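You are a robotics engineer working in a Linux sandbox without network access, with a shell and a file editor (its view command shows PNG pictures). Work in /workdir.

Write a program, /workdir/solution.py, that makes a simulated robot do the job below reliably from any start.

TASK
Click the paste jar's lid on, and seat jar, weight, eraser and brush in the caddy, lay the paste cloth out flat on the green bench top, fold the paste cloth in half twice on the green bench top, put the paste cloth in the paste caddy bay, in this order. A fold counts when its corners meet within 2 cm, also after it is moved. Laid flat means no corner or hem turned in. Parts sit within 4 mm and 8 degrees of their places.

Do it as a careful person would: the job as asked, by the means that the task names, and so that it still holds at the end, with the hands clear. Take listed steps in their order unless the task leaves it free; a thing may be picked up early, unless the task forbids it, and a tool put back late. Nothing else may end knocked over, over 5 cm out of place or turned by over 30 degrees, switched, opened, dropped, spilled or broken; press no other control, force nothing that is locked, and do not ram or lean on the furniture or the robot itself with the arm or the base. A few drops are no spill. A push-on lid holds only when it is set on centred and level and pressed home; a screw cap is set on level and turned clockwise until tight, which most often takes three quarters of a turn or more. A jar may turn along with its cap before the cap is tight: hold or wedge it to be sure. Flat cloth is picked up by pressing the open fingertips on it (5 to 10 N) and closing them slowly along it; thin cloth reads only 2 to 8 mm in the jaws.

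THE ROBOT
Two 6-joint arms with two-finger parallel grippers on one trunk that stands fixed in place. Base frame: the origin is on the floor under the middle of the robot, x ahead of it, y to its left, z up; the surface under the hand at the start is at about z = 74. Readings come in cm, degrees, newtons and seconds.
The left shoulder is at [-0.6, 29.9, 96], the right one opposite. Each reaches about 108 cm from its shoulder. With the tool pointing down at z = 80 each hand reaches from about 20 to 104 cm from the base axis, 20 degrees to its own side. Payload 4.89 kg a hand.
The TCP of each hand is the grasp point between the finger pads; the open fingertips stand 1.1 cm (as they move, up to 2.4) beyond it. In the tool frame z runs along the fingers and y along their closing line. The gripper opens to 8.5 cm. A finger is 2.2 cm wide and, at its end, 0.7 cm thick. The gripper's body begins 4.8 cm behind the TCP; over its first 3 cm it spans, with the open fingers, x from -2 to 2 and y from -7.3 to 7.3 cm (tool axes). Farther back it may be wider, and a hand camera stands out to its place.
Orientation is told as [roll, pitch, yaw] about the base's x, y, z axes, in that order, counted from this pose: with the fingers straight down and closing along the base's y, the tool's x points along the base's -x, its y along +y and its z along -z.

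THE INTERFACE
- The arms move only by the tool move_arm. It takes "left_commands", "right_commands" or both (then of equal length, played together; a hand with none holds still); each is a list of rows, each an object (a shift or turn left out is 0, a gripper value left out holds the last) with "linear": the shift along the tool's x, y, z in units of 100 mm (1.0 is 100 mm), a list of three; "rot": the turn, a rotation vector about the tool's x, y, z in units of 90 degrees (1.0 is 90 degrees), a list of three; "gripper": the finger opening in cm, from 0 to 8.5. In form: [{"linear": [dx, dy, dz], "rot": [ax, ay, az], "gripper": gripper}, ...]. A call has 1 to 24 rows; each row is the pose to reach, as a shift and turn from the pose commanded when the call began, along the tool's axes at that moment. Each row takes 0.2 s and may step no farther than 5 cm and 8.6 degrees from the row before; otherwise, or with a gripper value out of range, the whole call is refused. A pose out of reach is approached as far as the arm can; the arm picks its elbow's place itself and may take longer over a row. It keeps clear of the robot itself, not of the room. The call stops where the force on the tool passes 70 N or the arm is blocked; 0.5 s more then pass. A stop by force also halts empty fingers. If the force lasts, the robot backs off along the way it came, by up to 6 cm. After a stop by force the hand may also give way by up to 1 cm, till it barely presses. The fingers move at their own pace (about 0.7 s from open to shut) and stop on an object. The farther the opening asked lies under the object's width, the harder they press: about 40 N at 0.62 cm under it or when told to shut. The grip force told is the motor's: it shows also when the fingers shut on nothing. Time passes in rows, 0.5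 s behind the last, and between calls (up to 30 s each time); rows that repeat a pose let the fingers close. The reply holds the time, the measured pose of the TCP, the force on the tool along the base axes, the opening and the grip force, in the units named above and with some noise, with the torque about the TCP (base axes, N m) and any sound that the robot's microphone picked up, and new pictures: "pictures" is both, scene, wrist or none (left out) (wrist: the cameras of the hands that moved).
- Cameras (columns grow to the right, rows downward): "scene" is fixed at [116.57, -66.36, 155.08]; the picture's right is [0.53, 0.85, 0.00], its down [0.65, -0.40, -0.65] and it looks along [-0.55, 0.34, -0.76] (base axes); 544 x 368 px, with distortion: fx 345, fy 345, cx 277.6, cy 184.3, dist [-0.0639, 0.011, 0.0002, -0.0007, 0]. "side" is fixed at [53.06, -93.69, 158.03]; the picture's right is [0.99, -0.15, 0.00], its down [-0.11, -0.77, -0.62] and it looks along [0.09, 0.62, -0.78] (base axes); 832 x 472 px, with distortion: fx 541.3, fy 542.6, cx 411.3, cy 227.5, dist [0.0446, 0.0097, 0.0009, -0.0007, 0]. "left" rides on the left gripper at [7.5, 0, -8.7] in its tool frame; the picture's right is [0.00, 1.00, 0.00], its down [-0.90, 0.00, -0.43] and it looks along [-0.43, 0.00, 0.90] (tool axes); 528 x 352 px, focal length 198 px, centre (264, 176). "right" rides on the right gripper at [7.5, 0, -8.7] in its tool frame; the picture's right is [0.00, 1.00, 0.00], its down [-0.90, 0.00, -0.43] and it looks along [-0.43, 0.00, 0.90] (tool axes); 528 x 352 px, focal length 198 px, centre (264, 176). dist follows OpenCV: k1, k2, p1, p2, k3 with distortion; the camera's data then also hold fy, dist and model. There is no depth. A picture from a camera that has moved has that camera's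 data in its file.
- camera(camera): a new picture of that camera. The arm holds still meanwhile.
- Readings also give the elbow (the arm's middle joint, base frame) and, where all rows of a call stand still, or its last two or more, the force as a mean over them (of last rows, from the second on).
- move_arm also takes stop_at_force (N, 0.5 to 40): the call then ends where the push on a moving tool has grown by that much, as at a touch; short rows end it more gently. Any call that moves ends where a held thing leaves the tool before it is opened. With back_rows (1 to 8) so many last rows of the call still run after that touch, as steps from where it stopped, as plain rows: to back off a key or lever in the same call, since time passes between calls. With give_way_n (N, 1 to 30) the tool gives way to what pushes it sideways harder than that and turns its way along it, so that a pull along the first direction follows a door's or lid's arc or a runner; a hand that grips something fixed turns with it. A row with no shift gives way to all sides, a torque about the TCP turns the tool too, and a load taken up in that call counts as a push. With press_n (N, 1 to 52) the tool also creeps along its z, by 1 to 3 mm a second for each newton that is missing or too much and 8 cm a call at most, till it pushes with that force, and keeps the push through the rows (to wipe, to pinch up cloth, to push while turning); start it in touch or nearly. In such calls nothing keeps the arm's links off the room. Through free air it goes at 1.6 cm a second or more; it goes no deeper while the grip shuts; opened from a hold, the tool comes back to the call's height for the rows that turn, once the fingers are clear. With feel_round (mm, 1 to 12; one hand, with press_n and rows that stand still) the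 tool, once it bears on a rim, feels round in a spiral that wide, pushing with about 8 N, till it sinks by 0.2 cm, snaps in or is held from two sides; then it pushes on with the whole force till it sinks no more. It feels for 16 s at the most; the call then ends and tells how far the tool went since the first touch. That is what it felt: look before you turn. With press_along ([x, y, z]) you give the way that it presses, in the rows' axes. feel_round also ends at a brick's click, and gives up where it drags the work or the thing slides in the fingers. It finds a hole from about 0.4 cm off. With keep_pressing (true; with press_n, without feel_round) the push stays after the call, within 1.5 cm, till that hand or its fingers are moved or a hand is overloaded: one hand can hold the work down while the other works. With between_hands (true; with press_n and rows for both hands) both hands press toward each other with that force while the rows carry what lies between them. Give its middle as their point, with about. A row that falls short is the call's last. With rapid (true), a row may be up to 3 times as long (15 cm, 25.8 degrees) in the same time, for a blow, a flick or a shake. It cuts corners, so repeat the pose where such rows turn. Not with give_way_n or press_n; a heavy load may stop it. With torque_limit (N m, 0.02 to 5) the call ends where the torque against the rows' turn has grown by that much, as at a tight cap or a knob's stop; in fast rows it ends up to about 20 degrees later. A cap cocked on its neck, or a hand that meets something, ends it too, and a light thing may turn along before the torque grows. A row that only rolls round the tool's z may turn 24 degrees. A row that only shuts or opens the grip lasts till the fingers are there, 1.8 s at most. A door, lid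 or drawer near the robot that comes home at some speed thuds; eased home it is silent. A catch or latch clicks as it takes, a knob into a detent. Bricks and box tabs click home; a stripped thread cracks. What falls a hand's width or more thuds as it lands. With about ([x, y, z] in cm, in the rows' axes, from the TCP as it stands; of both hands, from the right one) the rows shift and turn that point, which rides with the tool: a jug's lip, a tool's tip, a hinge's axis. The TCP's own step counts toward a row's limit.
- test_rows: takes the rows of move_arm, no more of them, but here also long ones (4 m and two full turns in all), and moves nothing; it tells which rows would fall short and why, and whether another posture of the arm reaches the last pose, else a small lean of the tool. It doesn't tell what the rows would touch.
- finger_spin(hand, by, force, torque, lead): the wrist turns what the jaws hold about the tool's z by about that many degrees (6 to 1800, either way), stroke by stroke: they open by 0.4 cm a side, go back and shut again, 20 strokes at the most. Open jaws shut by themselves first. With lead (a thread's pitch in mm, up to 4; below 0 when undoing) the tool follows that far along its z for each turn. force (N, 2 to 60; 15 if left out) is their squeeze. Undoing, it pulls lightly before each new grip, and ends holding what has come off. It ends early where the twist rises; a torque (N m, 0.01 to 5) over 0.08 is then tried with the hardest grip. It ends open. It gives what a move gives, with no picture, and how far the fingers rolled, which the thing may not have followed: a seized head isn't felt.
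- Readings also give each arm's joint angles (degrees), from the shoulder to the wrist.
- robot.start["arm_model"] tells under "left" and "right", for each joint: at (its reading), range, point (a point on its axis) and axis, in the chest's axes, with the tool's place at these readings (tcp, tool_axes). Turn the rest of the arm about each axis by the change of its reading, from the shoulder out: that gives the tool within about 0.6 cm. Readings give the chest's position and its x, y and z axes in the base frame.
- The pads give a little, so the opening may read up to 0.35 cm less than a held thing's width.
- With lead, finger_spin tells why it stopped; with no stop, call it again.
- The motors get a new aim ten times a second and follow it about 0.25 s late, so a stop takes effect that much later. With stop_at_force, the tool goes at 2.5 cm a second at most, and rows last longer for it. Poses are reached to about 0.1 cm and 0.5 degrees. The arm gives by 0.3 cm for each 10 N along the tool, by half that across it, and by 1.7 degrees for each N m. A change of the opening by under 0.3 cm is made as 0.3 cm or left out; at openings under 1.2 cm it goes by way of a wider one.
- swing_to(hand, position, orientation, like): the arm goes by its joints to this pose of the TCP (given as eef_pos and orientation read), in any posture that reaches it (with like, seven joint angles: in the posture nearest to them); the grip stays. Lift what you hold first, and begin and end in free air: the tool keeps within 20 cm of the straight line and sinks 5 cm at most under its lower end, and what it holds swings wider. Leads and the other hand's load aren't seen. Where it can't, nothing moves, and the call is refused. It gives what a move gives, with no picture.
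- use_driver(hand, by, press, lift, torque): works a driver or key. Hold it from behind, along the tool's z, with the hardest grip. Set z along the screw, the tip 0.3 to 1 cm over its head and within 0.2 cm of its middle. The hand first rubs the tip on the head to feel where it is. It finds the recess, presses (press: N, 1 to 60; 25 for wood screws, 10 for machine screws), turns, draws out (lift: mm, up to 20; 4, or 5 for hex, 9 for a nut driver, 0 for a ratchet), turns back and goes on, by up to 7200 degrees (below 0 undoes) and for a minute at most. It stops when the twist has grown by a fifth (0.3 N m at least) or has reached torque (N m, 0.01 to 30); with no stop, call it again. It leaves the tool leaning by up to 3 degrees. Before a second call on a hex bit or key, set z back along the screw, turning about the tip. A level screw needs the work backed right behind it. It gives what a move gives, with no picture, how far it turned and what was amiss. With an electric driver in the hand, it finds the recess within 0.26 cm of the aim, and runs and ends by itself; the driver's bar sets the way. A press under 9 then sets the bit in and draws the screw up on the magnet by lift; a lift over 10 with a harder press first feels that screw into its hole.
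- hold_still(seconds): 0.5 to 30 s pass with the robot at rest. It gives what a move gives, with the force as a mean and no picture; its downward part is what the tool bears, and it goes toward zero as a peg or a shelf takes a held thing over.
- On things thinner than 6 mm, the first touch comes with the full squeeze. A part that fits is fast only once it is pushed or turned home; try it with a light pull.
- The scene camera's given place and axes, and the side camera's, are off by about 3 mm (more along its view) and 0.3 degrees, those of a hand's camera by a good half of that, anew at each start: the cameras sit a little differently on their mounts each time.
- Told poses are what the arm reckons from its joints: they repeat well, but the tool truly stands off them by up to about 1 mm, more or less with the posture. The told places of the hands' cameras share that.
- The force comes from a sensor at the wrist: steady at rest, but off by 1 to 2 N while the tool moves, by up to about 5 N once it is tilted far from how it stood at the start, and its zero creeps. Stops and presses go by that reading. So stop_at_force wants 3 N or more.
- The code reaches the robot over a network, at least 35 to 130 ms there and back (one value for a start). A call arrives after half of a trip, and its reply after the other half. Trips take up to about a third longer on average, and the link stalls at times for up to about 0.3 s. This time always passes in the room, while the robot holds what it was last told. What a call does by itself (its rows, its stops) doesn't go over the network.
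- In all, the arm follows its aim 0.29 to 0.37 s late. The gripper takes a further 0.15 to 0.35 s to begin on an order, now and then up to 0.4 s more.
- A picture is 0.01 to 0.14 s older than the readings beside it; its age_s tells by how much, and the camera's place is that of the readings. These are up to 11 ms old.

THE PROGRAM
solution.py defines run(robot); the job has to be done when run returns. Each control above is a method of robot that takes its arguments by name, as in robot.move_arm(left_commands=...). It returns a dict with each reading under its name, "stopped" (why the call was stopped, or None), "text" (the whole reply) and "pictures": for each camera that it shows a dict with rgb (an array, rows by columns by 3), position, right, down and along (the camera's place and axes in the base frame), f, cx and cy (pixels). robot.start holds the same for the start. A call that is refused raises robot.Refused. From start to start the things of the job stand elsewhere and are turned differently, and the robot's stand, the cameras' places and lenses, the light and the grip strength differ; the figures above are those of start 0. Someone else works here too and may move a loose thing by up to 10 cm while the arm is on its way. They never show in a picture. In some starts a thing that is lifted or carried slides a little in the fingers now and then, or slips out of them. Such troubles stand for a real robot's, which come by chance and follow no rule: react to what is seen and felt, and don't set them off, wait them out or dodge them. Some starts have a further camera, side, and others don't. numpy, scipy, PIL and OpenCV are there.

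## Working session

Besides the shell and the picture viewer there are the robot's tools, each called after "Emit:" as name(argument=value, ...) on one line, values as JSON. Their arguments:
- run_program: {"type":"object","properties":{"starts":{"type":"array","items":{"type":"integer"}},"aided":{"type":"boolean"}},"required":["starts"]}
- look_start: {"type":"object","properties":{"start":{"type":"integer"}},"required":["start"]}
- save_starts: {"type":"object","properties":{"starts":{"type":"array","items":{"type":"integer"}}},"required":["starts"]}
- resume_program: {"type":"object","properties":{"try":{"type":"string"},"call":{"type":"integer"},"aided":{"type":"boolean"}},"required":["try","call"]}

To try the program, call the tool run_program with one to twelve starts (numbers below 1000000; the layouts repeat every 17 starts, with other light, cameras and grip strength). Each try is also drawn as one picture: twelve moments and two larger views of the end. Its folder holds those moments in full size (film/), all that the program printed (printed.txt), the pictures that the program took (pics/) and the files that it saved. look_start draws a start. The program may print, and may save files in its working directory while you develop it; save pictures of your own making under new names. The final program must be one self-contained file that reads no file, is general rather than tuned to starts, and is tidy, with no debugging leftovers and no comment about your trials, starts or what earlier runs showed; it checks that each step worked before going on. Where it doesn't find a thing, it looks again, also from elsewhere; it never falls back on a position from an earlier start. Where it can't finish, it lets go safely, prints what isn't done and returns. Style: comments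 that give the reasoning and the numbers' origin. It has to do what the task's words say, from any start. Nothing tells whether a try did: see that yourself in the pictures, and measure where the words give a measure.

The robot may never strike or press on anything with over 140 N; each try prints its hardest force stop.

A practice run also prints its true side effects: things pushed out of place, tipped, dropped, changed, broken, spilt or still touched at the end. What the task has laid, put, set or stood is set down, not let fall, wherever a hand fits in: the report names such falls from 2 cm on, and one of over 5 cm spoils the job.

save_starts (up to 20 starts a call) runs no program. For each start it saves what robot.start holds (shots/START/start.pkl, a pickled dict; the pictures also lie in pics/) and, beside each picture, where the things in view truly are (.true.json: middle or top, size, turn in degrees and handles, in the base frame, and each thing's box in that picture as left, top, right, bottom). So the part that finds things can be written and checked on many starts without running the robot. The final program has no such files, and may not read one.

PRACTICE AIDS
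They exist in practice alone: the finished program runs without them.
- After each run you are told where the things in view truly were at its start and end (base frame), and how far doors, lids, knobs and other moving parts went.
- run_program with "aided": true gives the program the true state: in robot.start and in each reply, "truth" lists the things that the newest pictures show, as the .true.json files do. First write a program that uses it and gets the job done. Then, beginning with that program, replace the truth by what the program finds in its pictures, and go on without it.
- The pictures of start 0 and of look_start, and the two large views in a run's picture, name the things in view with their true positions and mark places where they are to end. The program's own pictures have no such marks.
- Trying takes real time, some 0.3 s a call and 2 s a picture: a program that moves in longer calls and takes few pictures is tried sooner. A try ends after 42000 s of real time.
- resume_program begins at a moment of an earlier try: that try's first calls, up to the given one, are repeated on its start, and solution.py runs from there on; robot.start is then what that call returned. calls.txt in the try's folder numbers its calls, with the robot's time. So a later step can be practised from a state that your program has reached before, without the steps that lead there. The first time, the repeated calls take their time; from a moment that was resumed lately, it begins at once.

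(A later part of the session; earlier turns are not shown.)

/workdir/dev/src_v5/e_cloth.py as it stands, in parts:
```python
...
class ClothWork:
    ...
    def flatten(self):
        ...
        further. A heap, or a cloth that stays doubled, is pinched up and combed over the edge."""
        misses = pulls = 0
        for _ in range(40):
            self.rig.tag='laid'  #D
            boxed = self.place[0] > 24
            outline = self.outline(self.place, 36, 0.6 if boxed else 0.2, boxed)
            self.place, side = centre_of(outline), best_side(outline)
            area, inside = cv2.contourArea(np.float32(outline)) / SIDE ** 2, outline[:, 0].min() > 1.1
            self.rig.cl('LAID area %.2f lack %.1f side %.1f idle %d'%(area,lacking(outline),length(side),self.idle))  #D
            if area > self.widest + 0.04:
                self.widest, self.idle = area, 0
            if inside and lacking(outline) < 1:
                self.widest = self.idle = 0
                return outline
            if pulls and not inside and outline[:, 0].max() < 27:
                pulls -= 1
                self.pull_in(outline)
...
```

Emit:
run_program(starts=[420,421,422,423,424,425,426,427,428,429,430,431], aided=true)

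```text
start 420: the program ran to its end; ended at 565 s after 410 calls; force stops 0; side effects: none; picture: runs/032_start420/film.png
truly, at the start (base frame, cm): paste jar middle [51.1, -40.9, 76.4], turned -26.0 degrees; brass weight middle [60.2, -32.2, 76.1], turned 35.0 degrees; eraser middle [62.9, -41.2, 75.4], turned 179.0 degrees; paste brush middle [78.3, -19.6, 74.6], turned -8.0 degrees; jar lid middle [72.9, -31.5, 74.6], turned 154.0 degrees; paste cloth middle [65.8, -65.5, 75.9], its own corners [[66.1, -57.5, 74.5], [54.5, -67.2, 74.5], [59.7, -70.9, 76.0], [72.8, -68.0, 75.5]], 38% lying open; green bench top top [59.4, -79.2, 74.0], turned -135.0 degrees; paste caddy bay top [88.5, -38.8, 74.8], turned -135.0 degrees; letter k block middle [51.3, -75.6, 76.0], turned -135.0 degrees; letter m block middle [47.9, -79.0, 76.0], turned -135.0 degrees; letter o block middle [54.7, -79.0, 76.0], turned -135.0 degrees; drip tray middle [62.6, -63.9, 74.9], turned -133.0 degrees; letter r block middle [51.3, -82.4, 76.0], turned -135.0 degrees; type spacer middle [44.5, -82.4, 75.8], turned -135.0 degrees; type board middle [51.3, -82.4, 74.6], turned -135.0 degrees; letter e block middle [47.9, -85.8, 76.0], turned -135.0 degrees
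truly, at the end (base frame, cm): paste jar middle [83.5, -53.3, 77.2], turned -19.0 degrees; brass weight middle [73.5, -43.4, 76.9], turned 34.0 degrees; eraser middle [78.4, -48.3, 76.2], turned -136.0 degrees; paste brush middle [74.9, -52.2, 76.8], turned -136.0 degrees; jar lid middle [83.5, -53.3, 79.5], turned 165.0 degrees; paste cloth middle [87.9, -39.5, 75.3], its own corners [[87.7, -32.0, 74.9], [88.5, -30.9, 75.3], [88.0, -30.4, 75.1], [88.7, -31.1, 74.9]], 28% lying open; green bench top top [59.4, -79.2, 74.0], turned -135.0 degrees; paste caddy bay top [88.5, -38.8, 74.8], turned -135.0 degrees; type spacer middle [44.5, -82.4, 75.8], turned -135.0 degrees; letter m block middle [47.9, -79.0, 76.0], turned -135.0 degrees; letter k block middle [51.3, -75.6, 76.0], turned -135.0 degrees; letter e block middle [47.9, -85.8, 76.0], turned -135.0 degrees; type chase middle [34.7, -94.7, 75.5], turned -135.0 degrees; letter r block middle [51.3, -82.4, 76.0], turned -135.0 degrees; type board middle [51.3, -82.4, 74.6], turned -135.0 degrees; letter o block middle [54.7, -79.0, 76.0], turned -135.0 degrees
truly, parts that move: second right window handle turns from 0 (shut) to 90 (open) degrees: 0 at the start, 0 to 0 on the way, 0 at the end; second right window sash turns from 0 (shut) to 80 (open) degrees: 0 at the start, 0 to 0 on the way, 0 at the end

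start 421: the program ran to its end; ended at 1001 s after 613 calls; force stops 0; side effects: rinse tray was pushed out of place; paste cloth is still touched; picture: runs/032_start421/film.png
truly, at the start (base frame, cm): paste jar middle [80.0, -23.2, 76.4], turned 95.0 degrees; brass weight middle [85.5, -15.2, 76.1], turned 151.0 degrees; eraser middle [62.9, -43.8, 75.4], turned 127.0 degrees; paste brush middle [63.9, -27.1, 74.6], turned -82.0 degrees; jar lid middle [53.7, -48.5, 74.6], turned 41.0 degrees; paste cloth middle [73.3, -58.7, 75.9], its own corners [[73.5, -51.1, 74.5], [61.7, -60.0, 74.5], [67.6, -64.3, 76.8], [81.4, -61.6, 74.5]], 39% lying open; green bench top top [66.5, -72.1, 74.0], turned -135.0 degrees; paste caddy bay top [95.5, -31.7, 74.8], turned -135.0 degrees; letter k block middle [58.3, -68.5, 76.0], turned -135.0 degrees; letter m block middle [54.9, -71.9, 76.0], turned -135.0 degrees; drip tray middle [71.3, -55.8, 74.9], turned -131.0 degrees; type spacer middle [51.5, -75.3, 75.8], turned -135.0 degrees; letter o block middle [61.7, -71.9, 76.0], turned -135.0 degrees; letter r block middle [58.3, -75.3, 76.0], turned -135.0 degrees; type board middle [58.3, -75.3, 74.6], turned -135.0 degrees; letter e block middle [54.9, -78.7, 76.0], turned -135.0 degrees
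truly, at the end (base frame, cm): paste jar middle [90.6, -46.4, 77.2], turned 92.0 degrees; brass weight middle [80.7, -36.5, 76.9], turned 140.0 degrees; eraser middle [85.5, -41.4, 76.2], turned -135.0 degrees; paste brush middle [82.1, -45.2, 76.8], turned -135.0 degrees; jar lid middle [90.6, -46.4, 79.5], turned 84.0 degrees; paste cloth middle [54.2, -40.0, 74.4], its own corners [[72.2, -39.7, 74.2], [54.0, -55.4, 74.1], [36.4, -40.1, 76.2], [53.8, -22.7, 76.6]], 97% lying open; green bench top top [66.5, -72.1, 74.0], turned -135.0 degrees; paste caddy bay top [95.5, -31.7, 74.8], turned -135.0 degrees; letter k block middle [58.3, -68.5, 76.0], turned -135.0 degrees; letter m block middle [54.9, -71.9, 76.0], turned -135.0 degrees; type spacer middle [51.5, -75.3, 75.8], turned -135.0 degrees; paste caddy middle [91.9, -35.4, 75.7], turned -135.0 degrees; letter o block middle [61.7, -71.9, 76.0], turned -135.0 degrees; letter r block middle [58.3, -75.3, 76.0], turned -135.0 degrees; type board middle [58.3, -75.3, 74.6], turned -135.0 degrees; letter e block middle [54.9, -78.7, 76.0], turned -135.0 degrees
truly, parts that move: second right window handle turns from 0 (shut) to 90 (open) degrees: 0 at the start, 0 to 0 on the way, 0 at the end

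start 422: the program ran to its end; ended at 561 s after 341 calls; force stops 0; side effects: none; picture: runs/032_start422/film.png
truly, at the start (base frame, cm): paste jar middle [58.2, -46.9, 76.4], turned -7.0 degrees; brass weight middle [62.4, -30.0, 76.1], turned 18.0 degrees; eraser middle [66.0, -37.4, 75.4], turned -73.0 degrees; paste brush middle [81.1, -20.5, 74.6], turned 120.0 degrees; jar lid middle [71.3, -19.4, 74.6], turned 39.0 degrees; paste cloth middle [64.8, -65.1, 76.0], its own corners [[61.7, -59.6, 74.5], [53.5, -66.4, 74.5], [59.9, -73.1, 74.5], [73.9, -66.6, 74.5]], 39% lying open; green bench top top [59.4, -79.2, 74.0], turned -135.0 degrees; paste caddy bay top [88.5, -38.8, 74.8], turned -135.0 degrees; letter k block middle [51.3, -75.6, 76.0], turned -135.0 degrees; letter m block middle [47.9, -79.0, 76.0], turned -135.0 degrees; drip tray middle [64.0, -65.6, 74.9], turned -134.0 degrees; letter o block middle [54.7, -79.0, 76.0], turned -135.0 degrees; type spacer middle [44.5, -82.4, 75.8], turned -135.0 degrees; letter r block middle [51.3, -82.4, 76.0], turned -135.0 degrees; second right window handle middle [89.4, -0.5, 117.7], turned to 0.0 degrees (shut 0.0, open 90.0); type board middle [51.3, -82.4, 74.6], turned -135.0 degrees
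truly, at the end (base frame, cm): paste jar middle [83.5, -53.5, 77.2], turned 0.0 degrees; brass weight middle [73.6, -43.6, 76.9], turned 16.0 degrees; eraser middle [78.4, -48.5, 76.2], turned -136.0 degrees; paste brush middle [74.8, -52.1, 76.8], turned -135.0 degrees; jar lid middle [83.5, -53.5, 79.5], turned 43.0 degrees; paste cloth middle [87.8, -39.0, 75.6], its own corners [[88.5, -30.8, 75.4], [88.6, -30.6, 75.1], [88.2, -30.7, 74.9], [88.1, -30.9, 75.7]], 24% lying open; green bench top top [59.4, -79.2, 74.0], turned -135.0 degrees; paste caddy bay top [88.5, -38.8, 74.8], turned -135.0 degrees; type spacer middle [44.5, -82.4, 75.8], turned -135.0 degrees; letter m block middle [47.9, -79.0, 76.0], turned -135.0 degrees; letter e block middle [47.9, -85.8, 76.0], turned -135.0 degrees; letter k block middle [51.3, -75.6, 76.0], turned -135.0 degrees; type chase middle [34.7, -94.7, 75.5], turned -135.0 degrees; letter r block middle [51.3, -82.4, 76.0], turned -135.0 degrees; type board middle [51.3, -82.4, 74.6], turned -135.0 degrees; letter o block middle [54.7, -79.0, 76.0], turned -135.0 degrees
truly, parts that move: second right window handle turns from 0 (shut) to 90 (open) degrees: 0 at the start, 0 to 0 on the way, 0 at the end

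start 423: the program ran to its end; ended at 634 s after 361 calls; force stops 0; side effects: none; picture: runs/032_start423/film.png
truly, at the start (base frame, cm): paste jar middle [66.3, 44.8, 76.4], turned -174.0 degrees; brass weight middle [78.0, 15.2, 76.1], turned -62.0 degrees; eraser middle [71.7, -2.8, 75.4], turned 136.0 degrees; paste brush middle [61.9, 27.6, 74.6], turned -2.0 degrees; jar lid middle [69.9, 22.4, 74.6], turned 123.0 degrees; paste cloth middle [91.8, 5.2, 75.8], its own corners [[84.5, 9.8, 74.8], [80.9, -1.9, 74.1], [96.3, -4.4, 75.3], [100.3, 7.9, 74.5]], 46% lying open; green bench top top [98.0, -9.0, 74.0], turned -90.0 degrees; paste caddy bay top [90.0, 40.1, 74.8], turned -90.0 degrees; second right window handle middle [63.6, 67.8, 117.7], turned to 0.0 degrees (shut 0.0, open 90.0)
truly, at the end (base frame, cm): paste jar middle [96.8, 26.2, 77.2], turned 162.0 degrees; brass weight middle [82.9, 26.1, 76.9], turned -88.0 degrees; eraser middle [89.8, 26.1, 76.2], turned 90.0 degrees; paste brush middle [89.9, 21.1, 76.8], turned -90.0 degrees; jar lid middle [96.8, 26.2, 79.5], turned 101.0 degrees; paste cloth middle [89.9, 39.4, 75.5], its own corners [[84.6, 46.1, 75.0], [84.4, 46.0, 74.9], [84.6, 45.9, 75.5], [85.1, 46.2, 75.2]], 27% lying open; green bench top top [98.0, -9.0, 74.0], turned -90.0 degrees; paste caddy bay top [90.0, 40.1, 74.8], turned -90.0 degrees; second right window handle middle [63.6, 67.8, 117.7], turned to 0.0 degrees (shut 0.0, open 90.0)
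truly, parts that move: second right window handle turns from 0 (shut) to 90 (open) degrees: 0 at the start, 0 to 0 on the way, 0 at the end

start 424: the program ran to its end; ended at 779 s after 483 calls; force stops 0; side effects: none; picture: runs/032_start424/film.png
truly, at the start (base frame, cm): paste jar middle [90.1, -8.5, 76.4], turned -155.0 degrees; brass weight middle [58.4, -33.6, 76.1], turned -109.0 degrees; eraser middle [82.1, -23.3, 75.4], turned -100.0 degrees; paste brush middle [52.9, -46.3, 74.6], turned -68.0 degrees; jar lid middle [66.1, -27.9, 74.6], turned -102.0 degrees; paste cloth middle [73.7, -58.9, 75.8], its own corners [[73.4, -51.1, 74.5], [61.7, -60.1, 74.5], [75.1, -71.2, 77.0], [81.1, -61.4, 74.1]], 44% lying open; green bench top top [66.5, -72.1, 74.0], turned -135.0 degrees; paste caddy bay top [95.5, -31.7, 74.8], turned -135.0 degrees; letter m block middle [54.9, -71.9, 76.0], turned -135.0 degrees; type spacer middle [51.5, -75.3, 75.8], turned -135.0 degrees; letter k block middle [58.3, -68.5, 76.0], turned -135.0 degrees; letter r block middle [58.3, -75.3, 76.0], turned -135.0 degrees; letter e block middle [54.9, -78.7, 76.0], turned -135.0 degrees; letter o block middle [61.7, -71.9, 76.0], turned -135.0 degrees; type board middle [58.3, -75.3, 74.6], turned -135.0 degrees; letter t block middle [58.3, -82.1, 76.0], turned -135.0 degrees
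truly, at the end (base frame, cm): paste jar middle [90.5, -46.4, 77.2], turned -173.0 degrees; brass weight middle [80.7, -36.5, 76.9], turned -105.0 degrees; eraser middle [85.5, -41.5, 76.2], turned -135.0 degrees; paste brush middle [82.1, -45.3, 76.8], turned -135.0 degrees; jar lid middle [90.5, -46.4, 79.5], turned -98.0 degrees; paste cloth middle [94.7, -31.9, 75.4], its own corners [[96.1, -23.6, 75.0], [96.5, -23.7, 75.1], [96.2, -23.5, 75.3], [95.5, -23.3, 74.9]], 26% lying open; green bench top top [66.5, -72.1, 74.0], turned -135.0 degrees; paste caddy bay top [95.5, -31.8, 74.8], turned -135.0 degrees; type spacer middle [51.5, -75.3, 75.8], turned -135.0 degrees; letter m block middle [54.9, -71.9, 76.0], turned -135.0 degrees; letter e block middle [54.9, -78.7, 76.0], turned -135.0 degrees; type chase middle [41.8, -87.6, 75.5], turned -135.0 degrees; letter k block middle [58.3, -68.5, 76.0], turned -135.0 degrees; letter r block middle [58.3, -75.3, 76.0], turned -135.0 degrees; type board middle [58.3, -75.3, 74.6], turned -135.0 degrees; letter o block middle [61.7, -71.9, 76.0], turned -135.0 degrees
truly, parts that move: second right window handle turns from 0 (shut) to 90 (open) degrees: 0 at the start, 0 to 0 on the way, 0 at the end

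start 425: the program ran to its end; ended at 727 s after 454 calls; force stops 0; side effects: none; picture: runs/032_start425/film.png
truly, at the start (base frame, cm): paste jar middle [76.4, -13.6, 76.4], turned 132.0 degrees; brass weight middle [75.6, -24.3, 76.1], turned -46.0 degrees; eraser middle [51.8, -52.8, 75.4], turned -99.0 degrees; paste brush middle [63.8, -26.1, 74.6], turned 152.0 degrees; jar lid middle [72.1, -30.5, 74.6], turned 140.0 degrees; paste cloth middle [65.7, -66.0, 75.9], its own corners [[66.5, -56.8, 74.5], [54.5, -67.3, 74.5], [59.5, -71.2, 76.0], [73.5, -69.7, 74.1]], 38% lying open; green bench top top [59.4, -79.2, 74.0], turned -135.0 degrees; paste caddy bay top [88.5, -38.8, 74.8], turned -135.0 degrees; drip tray middle [62.7, -63.1, 74.9], turned -133.0 degrees; letter k block middle [51.3, -75.6, 76.0], turned -135.0 degrees; letter m block middle [47.9, -79.0, 76.0], turned -135.0 degrees; letter o block middle [54.7, -79.0, 76.0], turned -135.0 degrees; type spacer middle [44.5, -82.4, 75.8], turned -135.0 degrees; letter r block middle [51.3, -82.4, 76.0], turned -135.0 degrees; type board middle [51.3, -82.4, 74.6], turned -135.0 degrees; letter e block middle [47.9, -85.8, 76.0], turned -135.0 degrees
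truly, at the end (base frame, cm): paste jar middle [83.5, -53.5, 77.2], turned 109.0 degrees; brass weight middle [73.6, -43.6, 76.9], turned -48.0 degrees; eraser middle [78.4, -48.5, 76.2], turned -135.0 degrees; paste brush middle [74.8, -52.2, 76.8], turned -135.0 degrees; jar lid middle [83.5, -53.5, 79.5], turned 124.0 degrees; paste cloth middle [88.5, -39.6, 76.1], its own corners [[88.7, -31.2, 74.9], [88.2, -31.6, 75.8], [88.7, -31.6, 75.3], [88.6, -31.5, 75.1]], 23% lying open; green bench top top [59.4, -79.2, 74.0], turned -135.0 degrees; paste caddy bay top [88.5, -38.8, 74.8], turned -135.0 degrees; type spacer middle [44.5, -82.4, 75.8], turned -135.0 degrees; letter m block middle [47.9, -79.0, 76.0], turned -135.0 degrees; letter e block middle [47.9, -85.8, 76.0], turned -135.0 degrees; letter k block middle [51.3, -75.6, 76.0], turned -135.0 degrees; type chase middle [34.7, -94.7, 75.5], turned -135.0 degrees; letter r block middle [51.3, -82.4, 76.0], turned -135.0 degrees; type board middle [51.3, -82.4, 74.6], turned -135.0 degrees; letter o block middle [54.7, -79.0, 76.0], turned -135.0 degrees
truly, parts that move: second right window handle turns from 0 (shut) to 90 (open) degrees: 0 at the start, 0 to 0 on the way, 0 at the end

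start 426: the program ran to its end; ended at 574 s after 337 calls; force stops 0; side effects: none; picture: runs/032_start426/film.png
truly, at the start (base frame, cm): paste jar middle [73.3, 22.2, 76.4], turned -110.0 degrees; brass weight middle [73.2, 1.2, 76.1], turned 59.0 degrees; eraser middle [66.6, 31.8, 75.4], turned 1.0 degrees; paste brush middle [72.5, 45.3, 74.6], turned 152.0 degrees; jar lid middle [69.0, 12.6, 74.6], turned -31.0 degrees; paste cloth middle [92.9, 4.8, 76.0], its own corners [[87.1, 11.6, 74.5], [86.0, -3.9, 74.5], [94.3, -4.8, 76.6], [101.4, 8.6, 74.1]], 38% lying open; green bench top top [98.0, -9.0, 74.0], turned -90.0 degrees; paste caddy bay top [90.0, 40.1, 74.8], turned -90.0 degrees; second right window handle middle [63.6, 67.8, 117.7], turned to 0.0 degrees (shut 0.0, open 90.0); paste caddy middle [90.0, 35.0, 75.7], turned -90.0 degrees; letter k block middle [89.7, -12.2, 76.0], turned -90.0 degrees; letter m block middle [89.7, -17.0, 76.0], turned -90.0 degrees; type spacer middle [89.7, -21.8, 75.8], turned -90.0 degrees
truly, at the end (base frame, cm): paste jar middle [96.7, 26.2, 77.2], turned -120.0 degrees; brass weight middle [82.9, 26.1, 76.9], turned 62.0 degrees; eraser middle [89.7, 26.1, 76.2], turned -90.0 degrees; paste brush middle [89.9, 21.0, 76.9], turned -90.0 degrees; jar lid middle [96.7, 26.2, 79.5], turned -43.0 degrees; paste cloth middle [89.1, 39.2, 75.4], its own corners [[84.4, 46.2, 75.3], [83.9, 45.8, 74.9], [84.4, 46.2, 75.0], [84.6, 46.3, 75.1]], 26% lying open; green bench top top [98.0, -9.0, 74.0], turned -90.0 degrees; paste caddy bay top [90.0, 40.1, 74.8], turned -90.0 degrees; second right window handle middle [63.6, 67.8, 117.7], turned to 0.0 degrees (shut 0.0, open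 90.0)
truly, parts that move: second right window handle turns from 0 (shut) to 90 (open) degrees: 0 at the start, 0 to 0 on the way, 0 at the end

start 427: the program ran to its end; ended at 554 s after 330 calls; force stops 0; side effects: none; picture: runs/032_start427/film.png
truly, at the start (base frame, cm): paste jar middle [70.4, 33.2, 76.4], turned 74.0 degrees; brass weight middle [73.6, 20.4, 76.1], turned -116.0 degrees; eraser middle [73.8, 8.6, 75.4], turned -140.0 degrees; paste brush middle [61.3, 33.9, 74.6], turned 166.0 degrees; jar lid middle [64.5, 14.3, 74.6], turned -54.0 degrees; paste cloth middle [93.3, 5.0, 76.0], its own corners [[87.9, 10.7, 74.5], [85.6, -3.8, 74.5], [96.3, -4.8, 76.4], [101.0, 9.2, 75.8]], 42% lying open; green bench top top [98.0, -9.0, 74.0], turned -90.0 degrees; paste caddy bay top [90.0, 40.1, 74.8], turned -90.0 degrees; second right window handle middle [63.6, 67.8, 117.7], turned to 0.0 degrees (shut 0.0, open 90.0); letter m block middle [89.7, -17.0, 76.0], turned -90.0 degrees; letter k block middle [89.7, -12.2, 76.0], turned -90.0 degrees; type spacer middle [89.7, -21.8, 75.8], turned -90.0 degrees; letter r block middle [94.5, -17.0, 76.0], turned -90.0 degrees; letter o block middle [94.5, -12.2, 76.0], turned -90.0 degrees; letter e block middle [94.5, -21.8, 76.0], turned -90.0 degrees; type board middle [94.5, -17.0, 74.6], turned -90.0 degrees
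truly, at the end (base frame, cm): paste jar middle [96.8, 26.2, 77.2], turned 64.0 degrees; brass weight middle [82.8, 26.2, 76.9], turned -128.0 degrees; eraser middle [89.8, 26.2, 76.2], turned -91.0 degrees; paste brush middle [89.9, 21.1, 76.8], turned -90.0 degrees; jar lid middle [96.8, 26.2, 79.5], turned -60.0 degrees; paste cloth middle [89.6, 39.8, 75.7], its own corners [[84.6, 45.7, 75.4], [84.9, 46.3, 75.2], [84.2, 46.2, 75.1], [84.2, 46.1, 74.9]], 24% lying open; green bench top top [98.0, -9.0, 74.0], turned -90.0 degrees; paste caddy bay top [90.0, 40.1, 74.8], turned -90.0 degrees; second right window handle middle [63.6, 67.8, 117.7], turned to 0.0 degrees (shut 0.0, open 90.0)
truly, parts that move: second right window handle turns from 0 (shut) to 90 (open) degrees: 0 at the start, 0 to 0 on the way, 0 at the end

start 428: the program ran to its end; ended at 565 s after 374 calls; force stops 0; side effects: none; picture: runs/032_start428/film.png
truly, at the start (base frame, cm): paste jar middle [69.4, 43.6, 76.4], turned 100.0 degrees; brass weight middle [69.9, -3.1, 76.1], turned 171.0 degrees; eraser middle [72.0, 3.1, 75.4], turned 69.0 degrees; paste brush middle [65.0, 25.6, 74.6], turned 170.0 degrees; jar lid middle [71.8, 15.3, 74.6], turned 179.0 degrees; paste cloth middle [93.0, 5.3, 76.0], its own corners [[87.6, 11.1, 74.5], [85.9, -3.8, 74.5], [92.6, -2.6, 76.9], [100.4, 8.8, 74.4]], 38% lying open; green bench top top [98.0, -9.0, 74.0], turned -90.0 degrees; paste caddy bay top [90.0, 40.1, 74.8], turned -90.0 degrees; second right window handle middle [63.6, 67.8, 117.7], turned to 0.0 degrees (shut 0.0, open 90.0); paste caddy middle [90.0, 35.0, 75.7], turned -90.0 degrees
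truly, at the end (base frame, cm): paste jar middle [96.8, 26.2, 77.2], turned 75.0 degrees; brass weight middle [82.9, 26.2, 76.9], turned -126.0 degrees; eraser middle [89.7, 26.3, 76.2], turned 90.0 degrees; paste brush middle [89.8, 21.1, 76.8], turned -90.0 degrees; jar lid middle [96.8, 26.2, 79.5], turned 171.0 degrees; paste cloth middle [90.1, 39.6, 75.3], its own corners [[84.9, 46.3, 75.0], [84.7, 46.2, 74.9], [84.4, 46.0, 75.4], [85.1, 46.2, 75.2]], 27% lying open; green bench top top [98.0, -9.0, 74.0], turned -90.0 degrees; paste caddy bay top [90.0, 40.1, 74.8], turned -90.0 degrees; second right window handle middle [63.6, 67.8, 117.7], turned to 0.0 degrees (shut 0.0, open 90.0)
truly, parts that move: second right window handle turns from 0 (shut) to 90 (open) degrees: 0 at the start, 0 to 0 on the way, 0 at the end

start 429: the program ran to its end; ended at 515 s after 368 calls; force stops 0; side effects: none; picture: runs/032_start429/film.png
truly, at the start (base frame, cm): paste jar middle [83.3, -10.4, 76.4], turned -155.0 degrees; brass weight middle [56.5, -38.2, 76.1], turned 136.0 degrees; eraser middle [66.4, -36.8, 75.4], turned 37.0 degrees; paste brush middle [72.5, -20.8, 74.6], turned -45.0 degrees; jar lid middle [72.3, -29.7, 74.6], turned 164.0 degrees; paste cloth middle [73.1, -58.6, 75.9], its own corners [[73.3, -50.8, 74.5], [61.4, -59.7, 74.5], [67.0, -64.0, 76.9], [80.1, -61.7, 74.1]], 38% lying open; green bench top top [66.5, -72.1, 74.0], turned -135.0 degrees; paste caddy bay top [95.5, -31.7, 74.8], turned -135.0 degrees; letter k block middle [58.3, -68.5, 76.0], turned -135.0 degrees; letter m block middle [54.9, -71.9, 76.0], turned -135.0 degrees; type spacer middle [51.5, -75.3, 75.8], turned -135.0 degrees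; letter o block middle [61.7, -71.9, 76.0], turned -135.0 degrees; letter r block middle [58.3, -75.3, 76.0], turned -135.0 degrees; letter e block middle [54.9, -78.7, 76.0], turned -135.0 degrees; drip tray middle [70.2, -55.1, 74.9], turned -131.0 degrees; type board middle [58.3, -75.3, 74.6], turned -135.0 degrees
truly, at the end (base frame, cm): paste jar middle [90.5, -46.5, 77.2], turned -172.0 degrees; brass weight middle [80.6, -36.5, 76.9], turned 155.0 degrees; eraser middle [85.6, -41.3, 76.2], turned 45.0 degrees; paste brush middle [82.0, -45.1, 76.8], turned -136.0 degrees; jar lid middle [90.5, -46.5, 79.5], turned 168.0 degrees; paste cloth middle [95.2, -32.2, 75.8], its own corners [[95.3, -24.6, 74.9], [95.8, -24.0, 75.3], [95.3, -23.8, 75.2], [95.5, -24.1, 75.0]], 24% lying open; green bench top top [66.5, -72.1, 74.0], turned -135.0 degrees; paste caddy bay top [95.5, -31.8, 74.8], turned -135.0 degrees; type spacer middle [51.5, -75.3, 75.8], turned -135.0 degrees; letter m block middle [54.9, -71.9, 76.0], turned -135.0 degrees; letter e block middle [54.9, -78.7, 76.0], turned -135.0 degrees; letter k block middle [58.3, -68.5, 76.0], turned -135.0 degrees; type chase middle [41.8, -87.6, 75.5], turned -135.0 degrees; letter r block middle [58.3, -75.3, 76.0], turned -135.0 degrees; type board middle [58.3, -75.3, 74.6], turned -135.0 degrees; letter o block middle [61.7, -71.9, 76.0], turned -135.0 degrees
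truly, parts that move: second right window handle turns from 0 (shut) to 90 (open) degrees: 0 at the start, 0 to 0 on the way, 0 at the end

start 430: the program ran to its end; ended at 553 s after 345 calls; force stops 0; side effects: none; picture: runs/032_start430/film.png
truly, at the start (base frame, cm): paste jar middle [82.8, -20.5, 76.4], turned -27.0 degrees; brass weight middle [46.5, -51.9, 76.1], turned -118.0 degrees; eraser middle [73.4, -31.2, 75.4], turned 64.0 degrees; paste brush middle [53.0, -44.8, 74.6], turned -109.0 degrees; jar lid middle [64.7, -33.3, 74.6], turned 21.0 degrees; paste cloth middle [65.6, -65.4, 76.1], its own corners [[66.6, -57.0, 74.5], [54.5, -67.4, 74.5], [59.8, -71.1, 76.5], [73.8, -68.3, 75.8]], 35% lying open; green bench top top [59.4, -79.2, 74.0], turned -135.0 degrees; paste caddy bay top [88.5, -38.8, 74.8], turned -135.0 degrees; letter k block middle [51.3, -75.6, 76.0], turned -135.0 degrees; letter m block middle [47.9, -79.0, 76.0], turned -135.0 degrees; letter o block middle [54.7, -79.0, 76.0], turned -135.0 degrees; drip tray middle [64.8, -63.5, 74.9], turned -139.0 degrees; type spacer middle [44.5, -82.4, 75.8], turned -135.0 degrees; letter r block middle [51.3, -82.4, 76.0], turned -135.0 degrees; type board middle [51.3, -82.4, 74.6], turned -135.0 degrees; letter e block middle [47.9, -85.8, 76.0], turned -135.0 degrees
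truly, at the end (base frame, cm): paste jar middle [83.5, -53.4, 77.2], turned -35.0 degrees; brass weight middle [73.5, -43.5, 76.9], turned -89.0 degrees; eraser middle [78.4, -48.5, 76.2], turned 44.0 degrees; paste brush middle [74.9, -52.3, 76.8], turned -136.0 degrees; jar lid middle [83.5, -53.4, 79.5], turned 29.0 degrees; paste cloth middle [88.2, -39.0, 75.9], its own corners [[88.7, -31.0, 75.2], [88.1, -30.9, 74.9], [87.8, -30.9, 74.9], [89.1, -31.1, 75.5]], 23% lying open; green bench top top [59.4, -79.2, 74.0], turned -135.0 degrees; paste caddy bay top [88.5, -38.8, 74.8], turned -135.0 degrees; type spacer middle [44.5, -82.4, 75.8], turned -135.0 degrees; letter m block middle [47.9, -79.0, 76.0], turned -135.0 degrees; letter e block middle [47.9, -85.8, 76.0], turned -135.0 degrees; letter k block middle [51.3, -75.6, 76.0], turned -135.0 degrees; type chase middle [34.7, -94.7, 75.5], turned -135.0 degrees; letter r block middle [51.3, -82.4, 76.0], turned -135.0 degrees; type board middle [51.3, -82.4, 74.6], turned -135.0 degrees; letter o block middle [54.7, -79.0, 76.0], turned -135.0 degrees
truly, parts that move: second right window handle turns from 0 (shut) to 90 (open) degrees: 0 at the start, 0 to 0 on the way, 0 at the end

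start 431: the program ran to its end; ended at 777 s after 490 calls; force stops 0; side effects: none; picture: runs/032_start431/film.png
truly, at the start (base frame, cm): paste jar middle [85.8, -12.2, 76.4], turned 177.0 degrees; brass weight middle [74.4, -18.5, 76.1], turned 173.0 degrees; eraser middle [61.8, -41.0, 75.4], turned 98.0 degrees; paste brush middle [54.9, -33.0, 74.6], turned -37.0 degrees; jar lid middle [68.5, -36.3, 74.6], turned -97.0 degrees; paste cloth middle [69.3, -56.2, 75.6], its own corners [[66.2, -52.3, 74.5], [55.8, -53.2, 74.1], [73.3, -69.3, 74.5], [82.7, -55.5, 74.6]], 49% lying open; green bench top top [66.5, -72.1, 74.0], turned -135.0 degrees; paste caddy bay top [95.5, -31.7, 74.8], turned -135.0 degrees; letter m block middle [54.9, -71.9, 76.0], turned -135.0 degrees; letter k block middle [58.3, -68.5, 76.0], turned -135.0 degrees; type spacer middle [51.5, -75.3, 75.8], turned -135.0 degrees; letter r block middle [58.3, -75.3, 76.0], turned -135.0 degrees; letter o block middle [61.7, -71.9, 76.0], turned -135.0 degrees; letter e block middle [54.9, -78.7, 76.0], turned -135.0 degrees; type board middle [58.3, -75.3, 74.6], turned -135.0 degrees; letter t block middle [58.3, -82.1, 76.0], turned -135.0 degrees
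truly, at the end (base frame, cm): paste jar middle [90.5, -46.4, 77.2], turned 159.0 degrees; brass weight middle [80.5, -36.5, 76.9], turned 174.0 degrees; eraser middle [85.4, -41.4, 76.2], turned 45.0 degrees; paste brush middle [81.9, -45.1, 76.8], turned -135.0 degrees; jar lid middle [90.5, -46.4, 79.5], turned -101.0 degrees; paste cloth middle [94.6, -32.1, 75.5], its own corners [[95.3, -24.0, 75.0], [96.1, -24.1, 74.9], [95.8, -23.6, 75.4], [95.0, -23.8, 74.9]], 26% lying open; green bench top top [66.5, -72.1, 74.0], turned -135.0 degrees; paste caddy bay top [95.5, -31.8, 74.8], turned -135.0 degrees; type spacer middle [51.5, -75.3, 75.8], turned -135.0 degrees; letter m block middle [54.9, -71.9, 76.0], turned -135.0 degrees; letter e block middle [54.9, -78.7, 76.0], turned -135.0 degrees; type chase middle [41.8, -87.6, 75.5], turned -135.0 degrees; letter k block middle [58.3, -68.5, 76.0], turned -135.0 degrees; letter r block middle [58.3, -75.3, 76.0], turned -135.0 degrees; type board middle [58.3, -75.3, 74.6], turned -135.0 degrees; letter o block middle [61.7, -71.9, 76.0], turned -135.0 degrees
truly, parts that move: second right window handle turns from 0 (shut) to 90 (open) degrees: 0 at the start, 0 to 0 on the way, 0 at the end
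```

```bash
cd /workdir; for d in runs/032_start*; do echo "== $d"; grep -h "^LAID\|^FOLD\|^BAY\|TROUBLE\|ABORT\|STOP\|^END\|^comb\|^far\|^pinch" $d/log.txt | sed -e 's/| \[\[.*\]\]//' -e 's/\[\[.*\]\]//' | cut -c1-70 | tr '\n' ';' | sed 's/LAID area/L/g; s/ lack / /g; s/ side / /g; s/ idle / i/g'; echo; done
```

```text
== runs/032_start420
TROUBLE the lid was missed;TROUBLE the weight did not go into its place;L 0.39 8.7 13.9 i0  0.37 5.1;pinch t 294.7 right [ 38.5 -41.3  79.5] 141 [ 0. -0.] F [0.2, -0.5, -0;L 0.95 2.1 23.2 i0  0.88 4.3;far 22.5;L 0.86 2.2 25.6 i1  0.85 0.8;L 1.07 0.3 25.8 i1  1.0 0.8;FOLD1 [13.  25.8]  0.51 1.0;FOLD2 [13.6 13.9] | 1.5 [  5.5 -10.4]  0.27;BAY [array([13. , 13.2]), array([ 0.4, -1.1])] | 1.6 [26.3  5.1]  0.28;END 564.7 calls 398 real 2470;
== runs/032_start421
L 0.42 8.1 13.5 i0  0.39 5.1;pinch t 228.0 right [ 38.5 -41.   79.6] 139 [ 0. -0.] F [0.3, 0.2, 0.0;L 0.87 4.8 19.4 i0  0.83 2.8;far 24.5;L 0.86 2.4 25.6 i1  0.83 0.9;L 1.06 0.4 25.4 i1  1.0 0.7;FOLD1 [13.1 26. ]  0.51 1.3;FOLD2 [12.8 14.2] | 1.0 [  5.5 -18.6]  0.26;  STOP 433.6 stopped in row 2 (right hand): the held thing left the to;TROUBLE stopped in row 2 (right hand): the held thing left the tool;L 0.28 8.8 13.3 i0  0.26 3.1;pinch t 452.9 right [  4.3 -21.   79.6] 44 [0. 0.] F [-0.2, -0.3, 0.1];L 0.46 10.9 22.2 i0  0.42 3.7;comb 23.5;L 0.62 8.5 25.4 i1  0.58 4.3;comb 23.5;L 0.56 7.2 26.3 i1  0.52 4.3;comb 23.5;L 0.61 7.6 25.2 i2  0.56 3.2;pinch t 741.5 right [ 15.9 -45.   79.2] 110 [ 0. -0.] F [0.0, 0.4, -0.;L 0.46 16.8 21.1 i0  0.45 3.0;comb 22.5;L 0.94 1.4 25.9 i1  0.88 0.8;far 24.5;L 0.85 2.9 25.2 i1  0.83 1.0;L 1.06 1.2 25.4 i1  0.99 1.1;far 24.5;L 0.86 2.8 25.4 i1  0.83 1.0;L 1.07 1.1 25.6 i1  1.0 1.0;far 24.5;END 1000.5 calls 509 real 4912;
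== runs/032_start422
L 0.40 10.4 16.5 i0  0.39 5.2;pinch t 223.2 right [ 35.2 -41.3  79.6] 141 [ 0. -0.] F [-0.2, 0.2, 0.;L 0.85 6.0 24.2 i0  0.82 2.4;far 22.5;L 0.87 2.3 25.6 i1  0.85 1.1;L 1.07 -0.2 25.8 i1  0.99 1.1;FOLD1 [13.2 25.9]  0.53 0.9;FOLD2 [13.3 13.5] | 0.7 [  5.8 -10. ]  0.27;BAY [array([12.8, 13.2]), array([ 0.1, -0.9])] | 0.8 [26.2  5.7]  0.24;END 560.4 calls 330 real 2555;
== runs/032_start423
  STOP 138.6 stopped in row 4 (left hand): the held thing left the too;TROUBLE stopped in row 4 (left hand): the held thing left the tool;L 0.49 8.9 15.3 i0  0.47 5.3;pinch t 239.1 left [ 36.7 -30.9  79.6] 22 [11.  4.] F [0.4, -0.3, -1.0;L 0.38 10.6 19.7 i0  0.35 4.2;comb 24;L 0.68 8.3 23.0 i1  0.61 3.1;comb 24;L 1.03 4.8 25.7 i1  0.96 2.3;far 25.0;L 0.85 2.3 25.6 i1  0.83 0.9;L 1.09 -0.2 25.8 i1  1.0 0.8;FOLD1 [13.2 26.3]  0.52 1.3;FOLD2 [13.2 13.5] | 0.5 [  5.9 -21. ]  0.27;BAY [array([12.9, 13.2]), array([ 0.4, -0.9])] | 0.8 [26.7  5.9]  0.27;END 633.7 calls 352 real 3103;
== runs/032_start424
L 0.48 8.2 18.6 i0  0.45 5.0;pinch t 224.2 right [ 40.5 -40.5  79.5] 143 [ 0. -0.] F [-0.1, -0.2, -;L 0.84 4.9 22.6 i0  0.83 3.0;far 24.5;L 0.87 3.2 23.7 i1  0.87 1.6;L 1.05 0.2 25.6 i1  0.98 0.5;FOLD1 [13.2 26.3]  0.5 2.5;FOLD2 [13.4 13.4] | 0.7 [  5.7 -17.7]  0.27;  STOP 482.9 stopped in row 2 (right hand): the held thing left the to;TROUBLE stopped in row 2 (right hand): the held thing left the tool;L 0.28 8.7 13.1 i0  0.27 3.9;pinch t 503.7 right [  8.  -27.7  79.6] 134 [-0. -0.] F [-0.4, -0.6, -;L 0.62 10.7 25.6 i0  0.6 1.7;far 24.5;L 0.86 2.2 25.8 i1  0.84 0.5;L 1.07 0.0 26.0 i0  0.99 0.5;FOLD1 [12.9 25.9]  0.52 1.0;FOLD2 [13.2 13.6] | 0.5 [  6.1 -17.5]  0.27;BAY [array([13.3, 13.5]), array([-0.2, -1.3])] | 1.1 [26.7  6.5]  0.26;END 778.5 calls 433 real 3959;
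== runs/032_start425
L 0.33 10.0 16.6 i0  0.38 5.1;pinch t 222.3 right [ 39.1 -40.7  79.6] 144 [ 0. -0.] F [0.3, -0.3, -0;L 0.78 3.8 21.0 i0  0.74 3.2;  STOP 271.4 stopped in row 2 (right hand): the held thing left the to;TROUBLE stopped in row 2 (right hand): the held thing left the tool;L 0.77 4.3 21.8 i1  0.74 3.1;comb 20.5;L 0.71 3.6 21.4 i2  0.67 4.0;comb 19.5;L 0.90 4.5 26.0 i3  0.86 4.0;L 0.91 4.8 25.4 i0  0.86 4.0;far 22.5;L 0.88 2.2 25.6 i1  0.84 0.7;L 1.08 -0.1 26.0 i1  1.0 0.7;FOLD1 [13.4 26.3]  0.52 0.9;FOLD2 [13.3 14. ] | 1.7 [ 6.1 -9.6]  0.27;BAY [array([11.8, 13.5]), array([ 0.8, -1. ])] | 1.1 [26.9  5.6]  0.23;END 727.2 calls 432 real 3634;
== runs/032_start426
L 0.33 9.7 16.8 i0  0.38 5.1;pinch t 229.6 left [ 39.2 -40.2  79.6] -38 [ 20. -16.] F [0.1, -0.4, -;L 0.62 11.1 21.4 i0  0.57 2.5;comb 24;L 0.70 10.7 25.8 i1  0.64 4.0;far 25.0;L 0.87 2.2 25.8 i1  0.85 0.6;L 1.06 -0.2 25.6 i0  0.99 0.7;FOLD1 [13.2 26.2]  0.52 1.2;FOLD2 [13.3 13.5] | 0.5 [  5.4 -21.3]  0.26;BAY [array([13.1, 13.2]), array([-0.6, -1.4])] | 0.9 [26.4  6.2]  0.26;END 574.1 calls 330 real 2867;
== runs/032_start427
L 0.47 8.0 14.7 i0  0.42 5.0;pinch t 216.9 left [ 36.9 -40.4  79.6] -41 [ 15. -13.] F [0.1, -0.2, -;L 0.73 10.1 21.9 i0  0.7 2.7;comb 24;L 0.82 10.3 23.7 i1  0.75 2.9;comb 24;L 1.08 -0.2 25.8 i1  1.0 0.9;FOLD1 [13.2 26.4]  0.51 1.4;FOLD2 [13.2 13.6] | 0.7 [  5.6 -22. ]  0.27;BAY [array([12.6, 13.2]), array([-0.3, -0.7])] | 0.8 [26.4  6. ]  0.24;END 553.3 calls 323 real 2536;
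== runs/032_start428
L 0.31 11.0 14.7 i0  0.38 5.0;pinch t 221.2 left [ 38.6 -40.6  79.4] -39 [ 19. -15.] F [-0.8, -1.5, ;L 0.47 12.3 22.0 i0  0.45 3.0;comb 24;L 0.60 9.5 22.2 i1  0.55 4.9;far 25.0;L 0.87 2.2 25.4 i1  0.86 0.7;L 1.08 -0.1 25.6 i0  0.99 0.8;FOLD1 [13.2 26.2]  0.53 1.7;FOLD2 [13.3 13.7] | 0.7 [  5.6 -21.6]  0.27;BAY [array([12.9, 13.1]), array([ 0.4, -0.7])] | 0.8 [26.8  5.8]  0.27;END 564.8 calls 367 real 2654;
== runs/032_start429
L 0.33 8.8 15.5 i0  0.38 5.1;pinch t 237.7 right [ 39.4 -41.1  79.5] 139 [ 0. -0.] F [-0.6, -0.1, -;L 0.87 3.6 22.1 i0  0.82 3.4;far 24.5;L 0.87 2.4 25.8 i1  0.83 1.3;L 1.07 0.2 25.8 i1  1.0 1.3;FOLD1 [13.1 25.9]  0.52 1.2;FOLD2 [13.7 13.9] | 1.1 [  5.7 -18.1]  0.27;BAY [array([13. , 13.2]), array([ 0.6, -0.9])] | 0.9 [26.7  5.1]  0.24;END 514.4 calls 343 real 2576;
== runs/032_start430
L 0.36 9.4 15.9 i0  0.35 5.0;pinch t 218.6 right [ 37.3 -41.2  79.6] 142 [0. 0.] F [-0.7, 0.6, -1.0;L 0.84 5.9 22.3 i0  0.82 2.3;far 22.5;L 0.87 2.2 26.0 i1  0.84 0.4;L 1.07 -0.2 25.6 i1  0.99 0.5;FOLD1 [13.  25.9]  0.51 0.7;FOLD2 [13.2 13.4] | 0.5 [ 6.  -9.6]  0.27;BAY [array([12.2, 13.2]), array([ 0.2, -0.5])] | 1.4 [26.6  5.6]  0.23;END 553.3 calls 334 real 2784;
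== runs/032_start431
  STOP 53.3 stopped in row 8 (right hand): the held thing left the too;TROUBLE stopped in row 8 (right hand): the held thing left the tool;TROUBLE the weight was missed;  STOP 169.6 stopped in row 2 (right hand): the held thing left the to;TROUBLE stopped in row 2 (right hand): the held thing left the tool;L 0.48 8.1 21.3 i0  0.5 5.0;pinch t 317.0 right [ 42.5 -28.8  79.4] -43 [-0.  0.] F [-0.4, -0.6, -;L 0.43 16.0 21.0 i0  0.41 3.0;comb 23.5;L 0.67 8.5 22.7 i1  0.64 3.2;TROUBLE the cloth does not slide as it should;L 0.78 4.8 25.3 i1  0.87 2.0;far 24.0;L 0.86 2.2 25.6 i1  0.85 0.6;L 1.08 0.1 25.2 i0  0.99 0.6;FOLD1 [13.2 26. ]  0.51 1.1;FOLD2 [13.8 14.1] | 1.4 [  5.8 -18. ]  0.26;BAY [array([ 8.4, 14.7]), array([-0.3, -0.9])] | 1.1 [26.5  5.7]  0.26;END 777.1 calls 454 real 3390;
```

```bash
cd /workdir; ls runs/032_start421 | head -5; grep -l "rinse" -r runs/0[23]*/ --include=*.txt --include=*.json 2>/dev/null | head -5; grep -rho '"name": *"[^"]*tray[^"]*"' shots/*/pics/*.true.json start0 | sort | uniq -c; for s in 421 424 425; do echo == $s; grep -B7 -A3 "STOP" runs/032_start$s/log.txt | cut -c1-190; done
```

```text
calls.txt
film
film.png
log.txt
p001_v.pkl
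    124 "name": "drip tray"
== 421
  level [-0.04 -0.01  1.28] [ 0.3 -0.1] turn -17
out True [[4.8, -19.1], [-1.8, -43.9]] | [[5.3 -19.5 0.1] [-1.5 -44.0 0.2] [-1.2 -43.8 0.4] [5.0 -19.5 0.2]] 0.52 1.3
OVER [[4.8, -19.1], [-1.8, -43.9]] | 25.4 [  1.9 -31.7] [[3.4 12.2 0.1] [-3.4 -12.3 0.2] [-3.1 -12.1 0.4] [3.1 12.2 0.2]] 0.52
bite [('l', -15.02924368124647, [0.0, 1.0, 2.0], 0.25)]
arcend | [[5.9 -18.4 0.1] [6.0 -17.8 2.5] [5.9 -18.5 2.4] [5.5 -18.5 0.2]] 0.25 3.5
FOLD2 [12.8 14.2] | 1.0 [  5.5 -18.6] [[0.4 0.2 0.1] [-0.1 0.2 0.4] [-0.3 -0.5 0.4] [0.1 0.2 0.2]] 0.26
  level [0.09 0.12 1.33] [0.5 0.5] turn 40
  STOP 433.6 stopped in row 2 (right hand): the held thing left the tool; the commanded pose is now the measured 
TROUBLE stopped in row 2 (right hand): the held thing left the tool
LAID area 0.28 lack 8.8 side 13.3 idle 0 | [[2.1 -18.3 0.1] [1.7 -18.2 0.4] [2.0 -18.8 0.4] [1.7 -18.5 0.2]] 0.26 3.1
pinch t 452.9 right [  4.3 -21.   79.6] 44 [0. 0.] F [-0.2, -0.3, 0.1] w 0.36
== 424
  level [0.12 0.03 1.25] [ 0.1 -0.1] turn -18
out True [[5.0, -18.4], [-1.6, -43.5]] | [[-0.9 -42.9 0.1] [-1.4 -43.1 0.2] [5.3 -18.6 0.2] [5.1 -18.6 0.1]] 0.51 2.4
OVER [[5.0, -18.4], [-1.6, -43.5]] | 25.5 [  2.  -30.8] [[-2.9 -12.1 0.1] [-3.4 -12.3 0.2] [3.3 12.3 0.2] [3.1 12.2 0.1]] 0.51
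bite [('l', -14.699675259517178, [2.0, 1.0, 5.0], 0.22)]
arcend | [[6.1 -17.6 2.4] [5.6 -17.6 2.5] [6.0 -17.6 0.2] [5.7 -17.7 0.1]] 0.26 4.6
FOLD2 [13.4 13.4] | 0.7 [  5.7 -17.7] [[-0.1 -0.3 0.6] [-0.2 0.1 0.4] [0.3 0.1 0.2] [0.0 -0.0 0.1]] 0.27
  level [0.09 0.12 1.33] [0.2 1. ] turn 36
  STOP 482.9 stopped in row 2 (right hand): the held thing left the tool; the commanded pose is now the measured 
TROUBLE stopped in row 2 (right hand): the held thing left the tool
LAID area 0.28 lack 8.7 side 13.1 idle 0 | [[1.9 -18.3 0.6] [1.8 -17.8 0.4] [2.2 -17.5 0.2] [2.2 -17.7 0.1]] 0.27 3.9
pinch t 503.7 right [  8.  -27.7  79.6] 134 [-0. -0.] F [-0.4, -0.6, -0.6] w 0.22
== 425
saw tray q0.42 [-0.11 -0.12] -0.1
LAID area 0.33 lack 10.0 side 16.6 idle 0 | [[37.8 -28.0 0.5] [36.6 -43.9 0.5] [43.2 -43.1 1.9] [51.6 -32.0 0.1]] 0.38 5.1
pinch t 222.3 right [ 39.1 -40.7  79.6] 144 [ 0. -0.] F [0.3, -0.3, -0.5] w 0.25
LAID area 0.78 lack 3.8 side 21.0 idle 0 | [[9.3 -21.8 0.6] [22.7 -34.8 0.2] [8.3 -47.1 0.3] [-3.0 -33.6 -3.5]] 0.74 3.2
  level [0.07 0.04 1.17] [0.3 0.2] turn 105
out False [[9.0, -21.1], [-2.8, -40.0]] | [[-0.4 -41.3 0.6] [11.0 -25.4 0.2] [24.5 -38.1 0.4] [11.5 -52.3 0.1]] 0.73 3.1
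  level [ 0.01 -0.12  1.16] [-0.3 -0.3] turn 34
  STOP 271.4 stopped in row 2 (right hand): the held thing left the tool; the commanded pose is now the measured 
TROUBLE stopped in row 2 (right hand): the held thing left the tool
LAID area 0.77 lack 4.3 side 21.8 idle 1 | [[3.8 -45.4 0.7] [5.3 -26.2 0.2] [23.7 -30.3 0.4] [20.0 -49.2 0.1]] 0.74 3.1
  level [ 0.11 -0.07  1.2 ] [ 0.3 -0.1] turn 2
```

```bash
cd /workdir; grep -B6 -A3 "left the tool" runs/032_start421/calls.txt | cut -c1-220 | head -30; grep -n "" runs/032_start421/calls.txt | sed -n 1,3p | cut -c1-200; awk '$0 ~ /43[0-9]\.[0-9]|42[5-9]\.[0-9]/' runs/032_start421/calls.txt | cut -c1-200 | head -20; grep -h "STOP" runs/02[0-9]_*/log.txt | cut -c1-90 | sed 's/STOP [0-9.]* //; s/row [0-9]*//' | sort | uniq -c | sort -rn | head; grep -B1 "STOP.*held thing" runs/02[0-9]_*/log.txt | grep level | cut -c1-100
```

```text
1:1 0.1 s camera
2:2 0.2 s camera
3:3 1.2 s camera
278 425.3 s move_arm
279 427.2 s move_arm
280 429.5 s move_arm
281 432.6 s move_arm
282 433.6 s move_arm
283 436.3 s move_arm
284 437.4 s move_arm
285 439.2 s move_arm
286 439.3 s camera
      8   stopped in  (right hand): it sank and bears again, or is held from two si
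      2   stopped in  (right hand): the held thing left the tool; the commanded po
      2   stopped in  (left hand): the held thing left the tool; the commanded pos
      1   stopped in  (left hand): the held thing left the tool; the commanded pose
```

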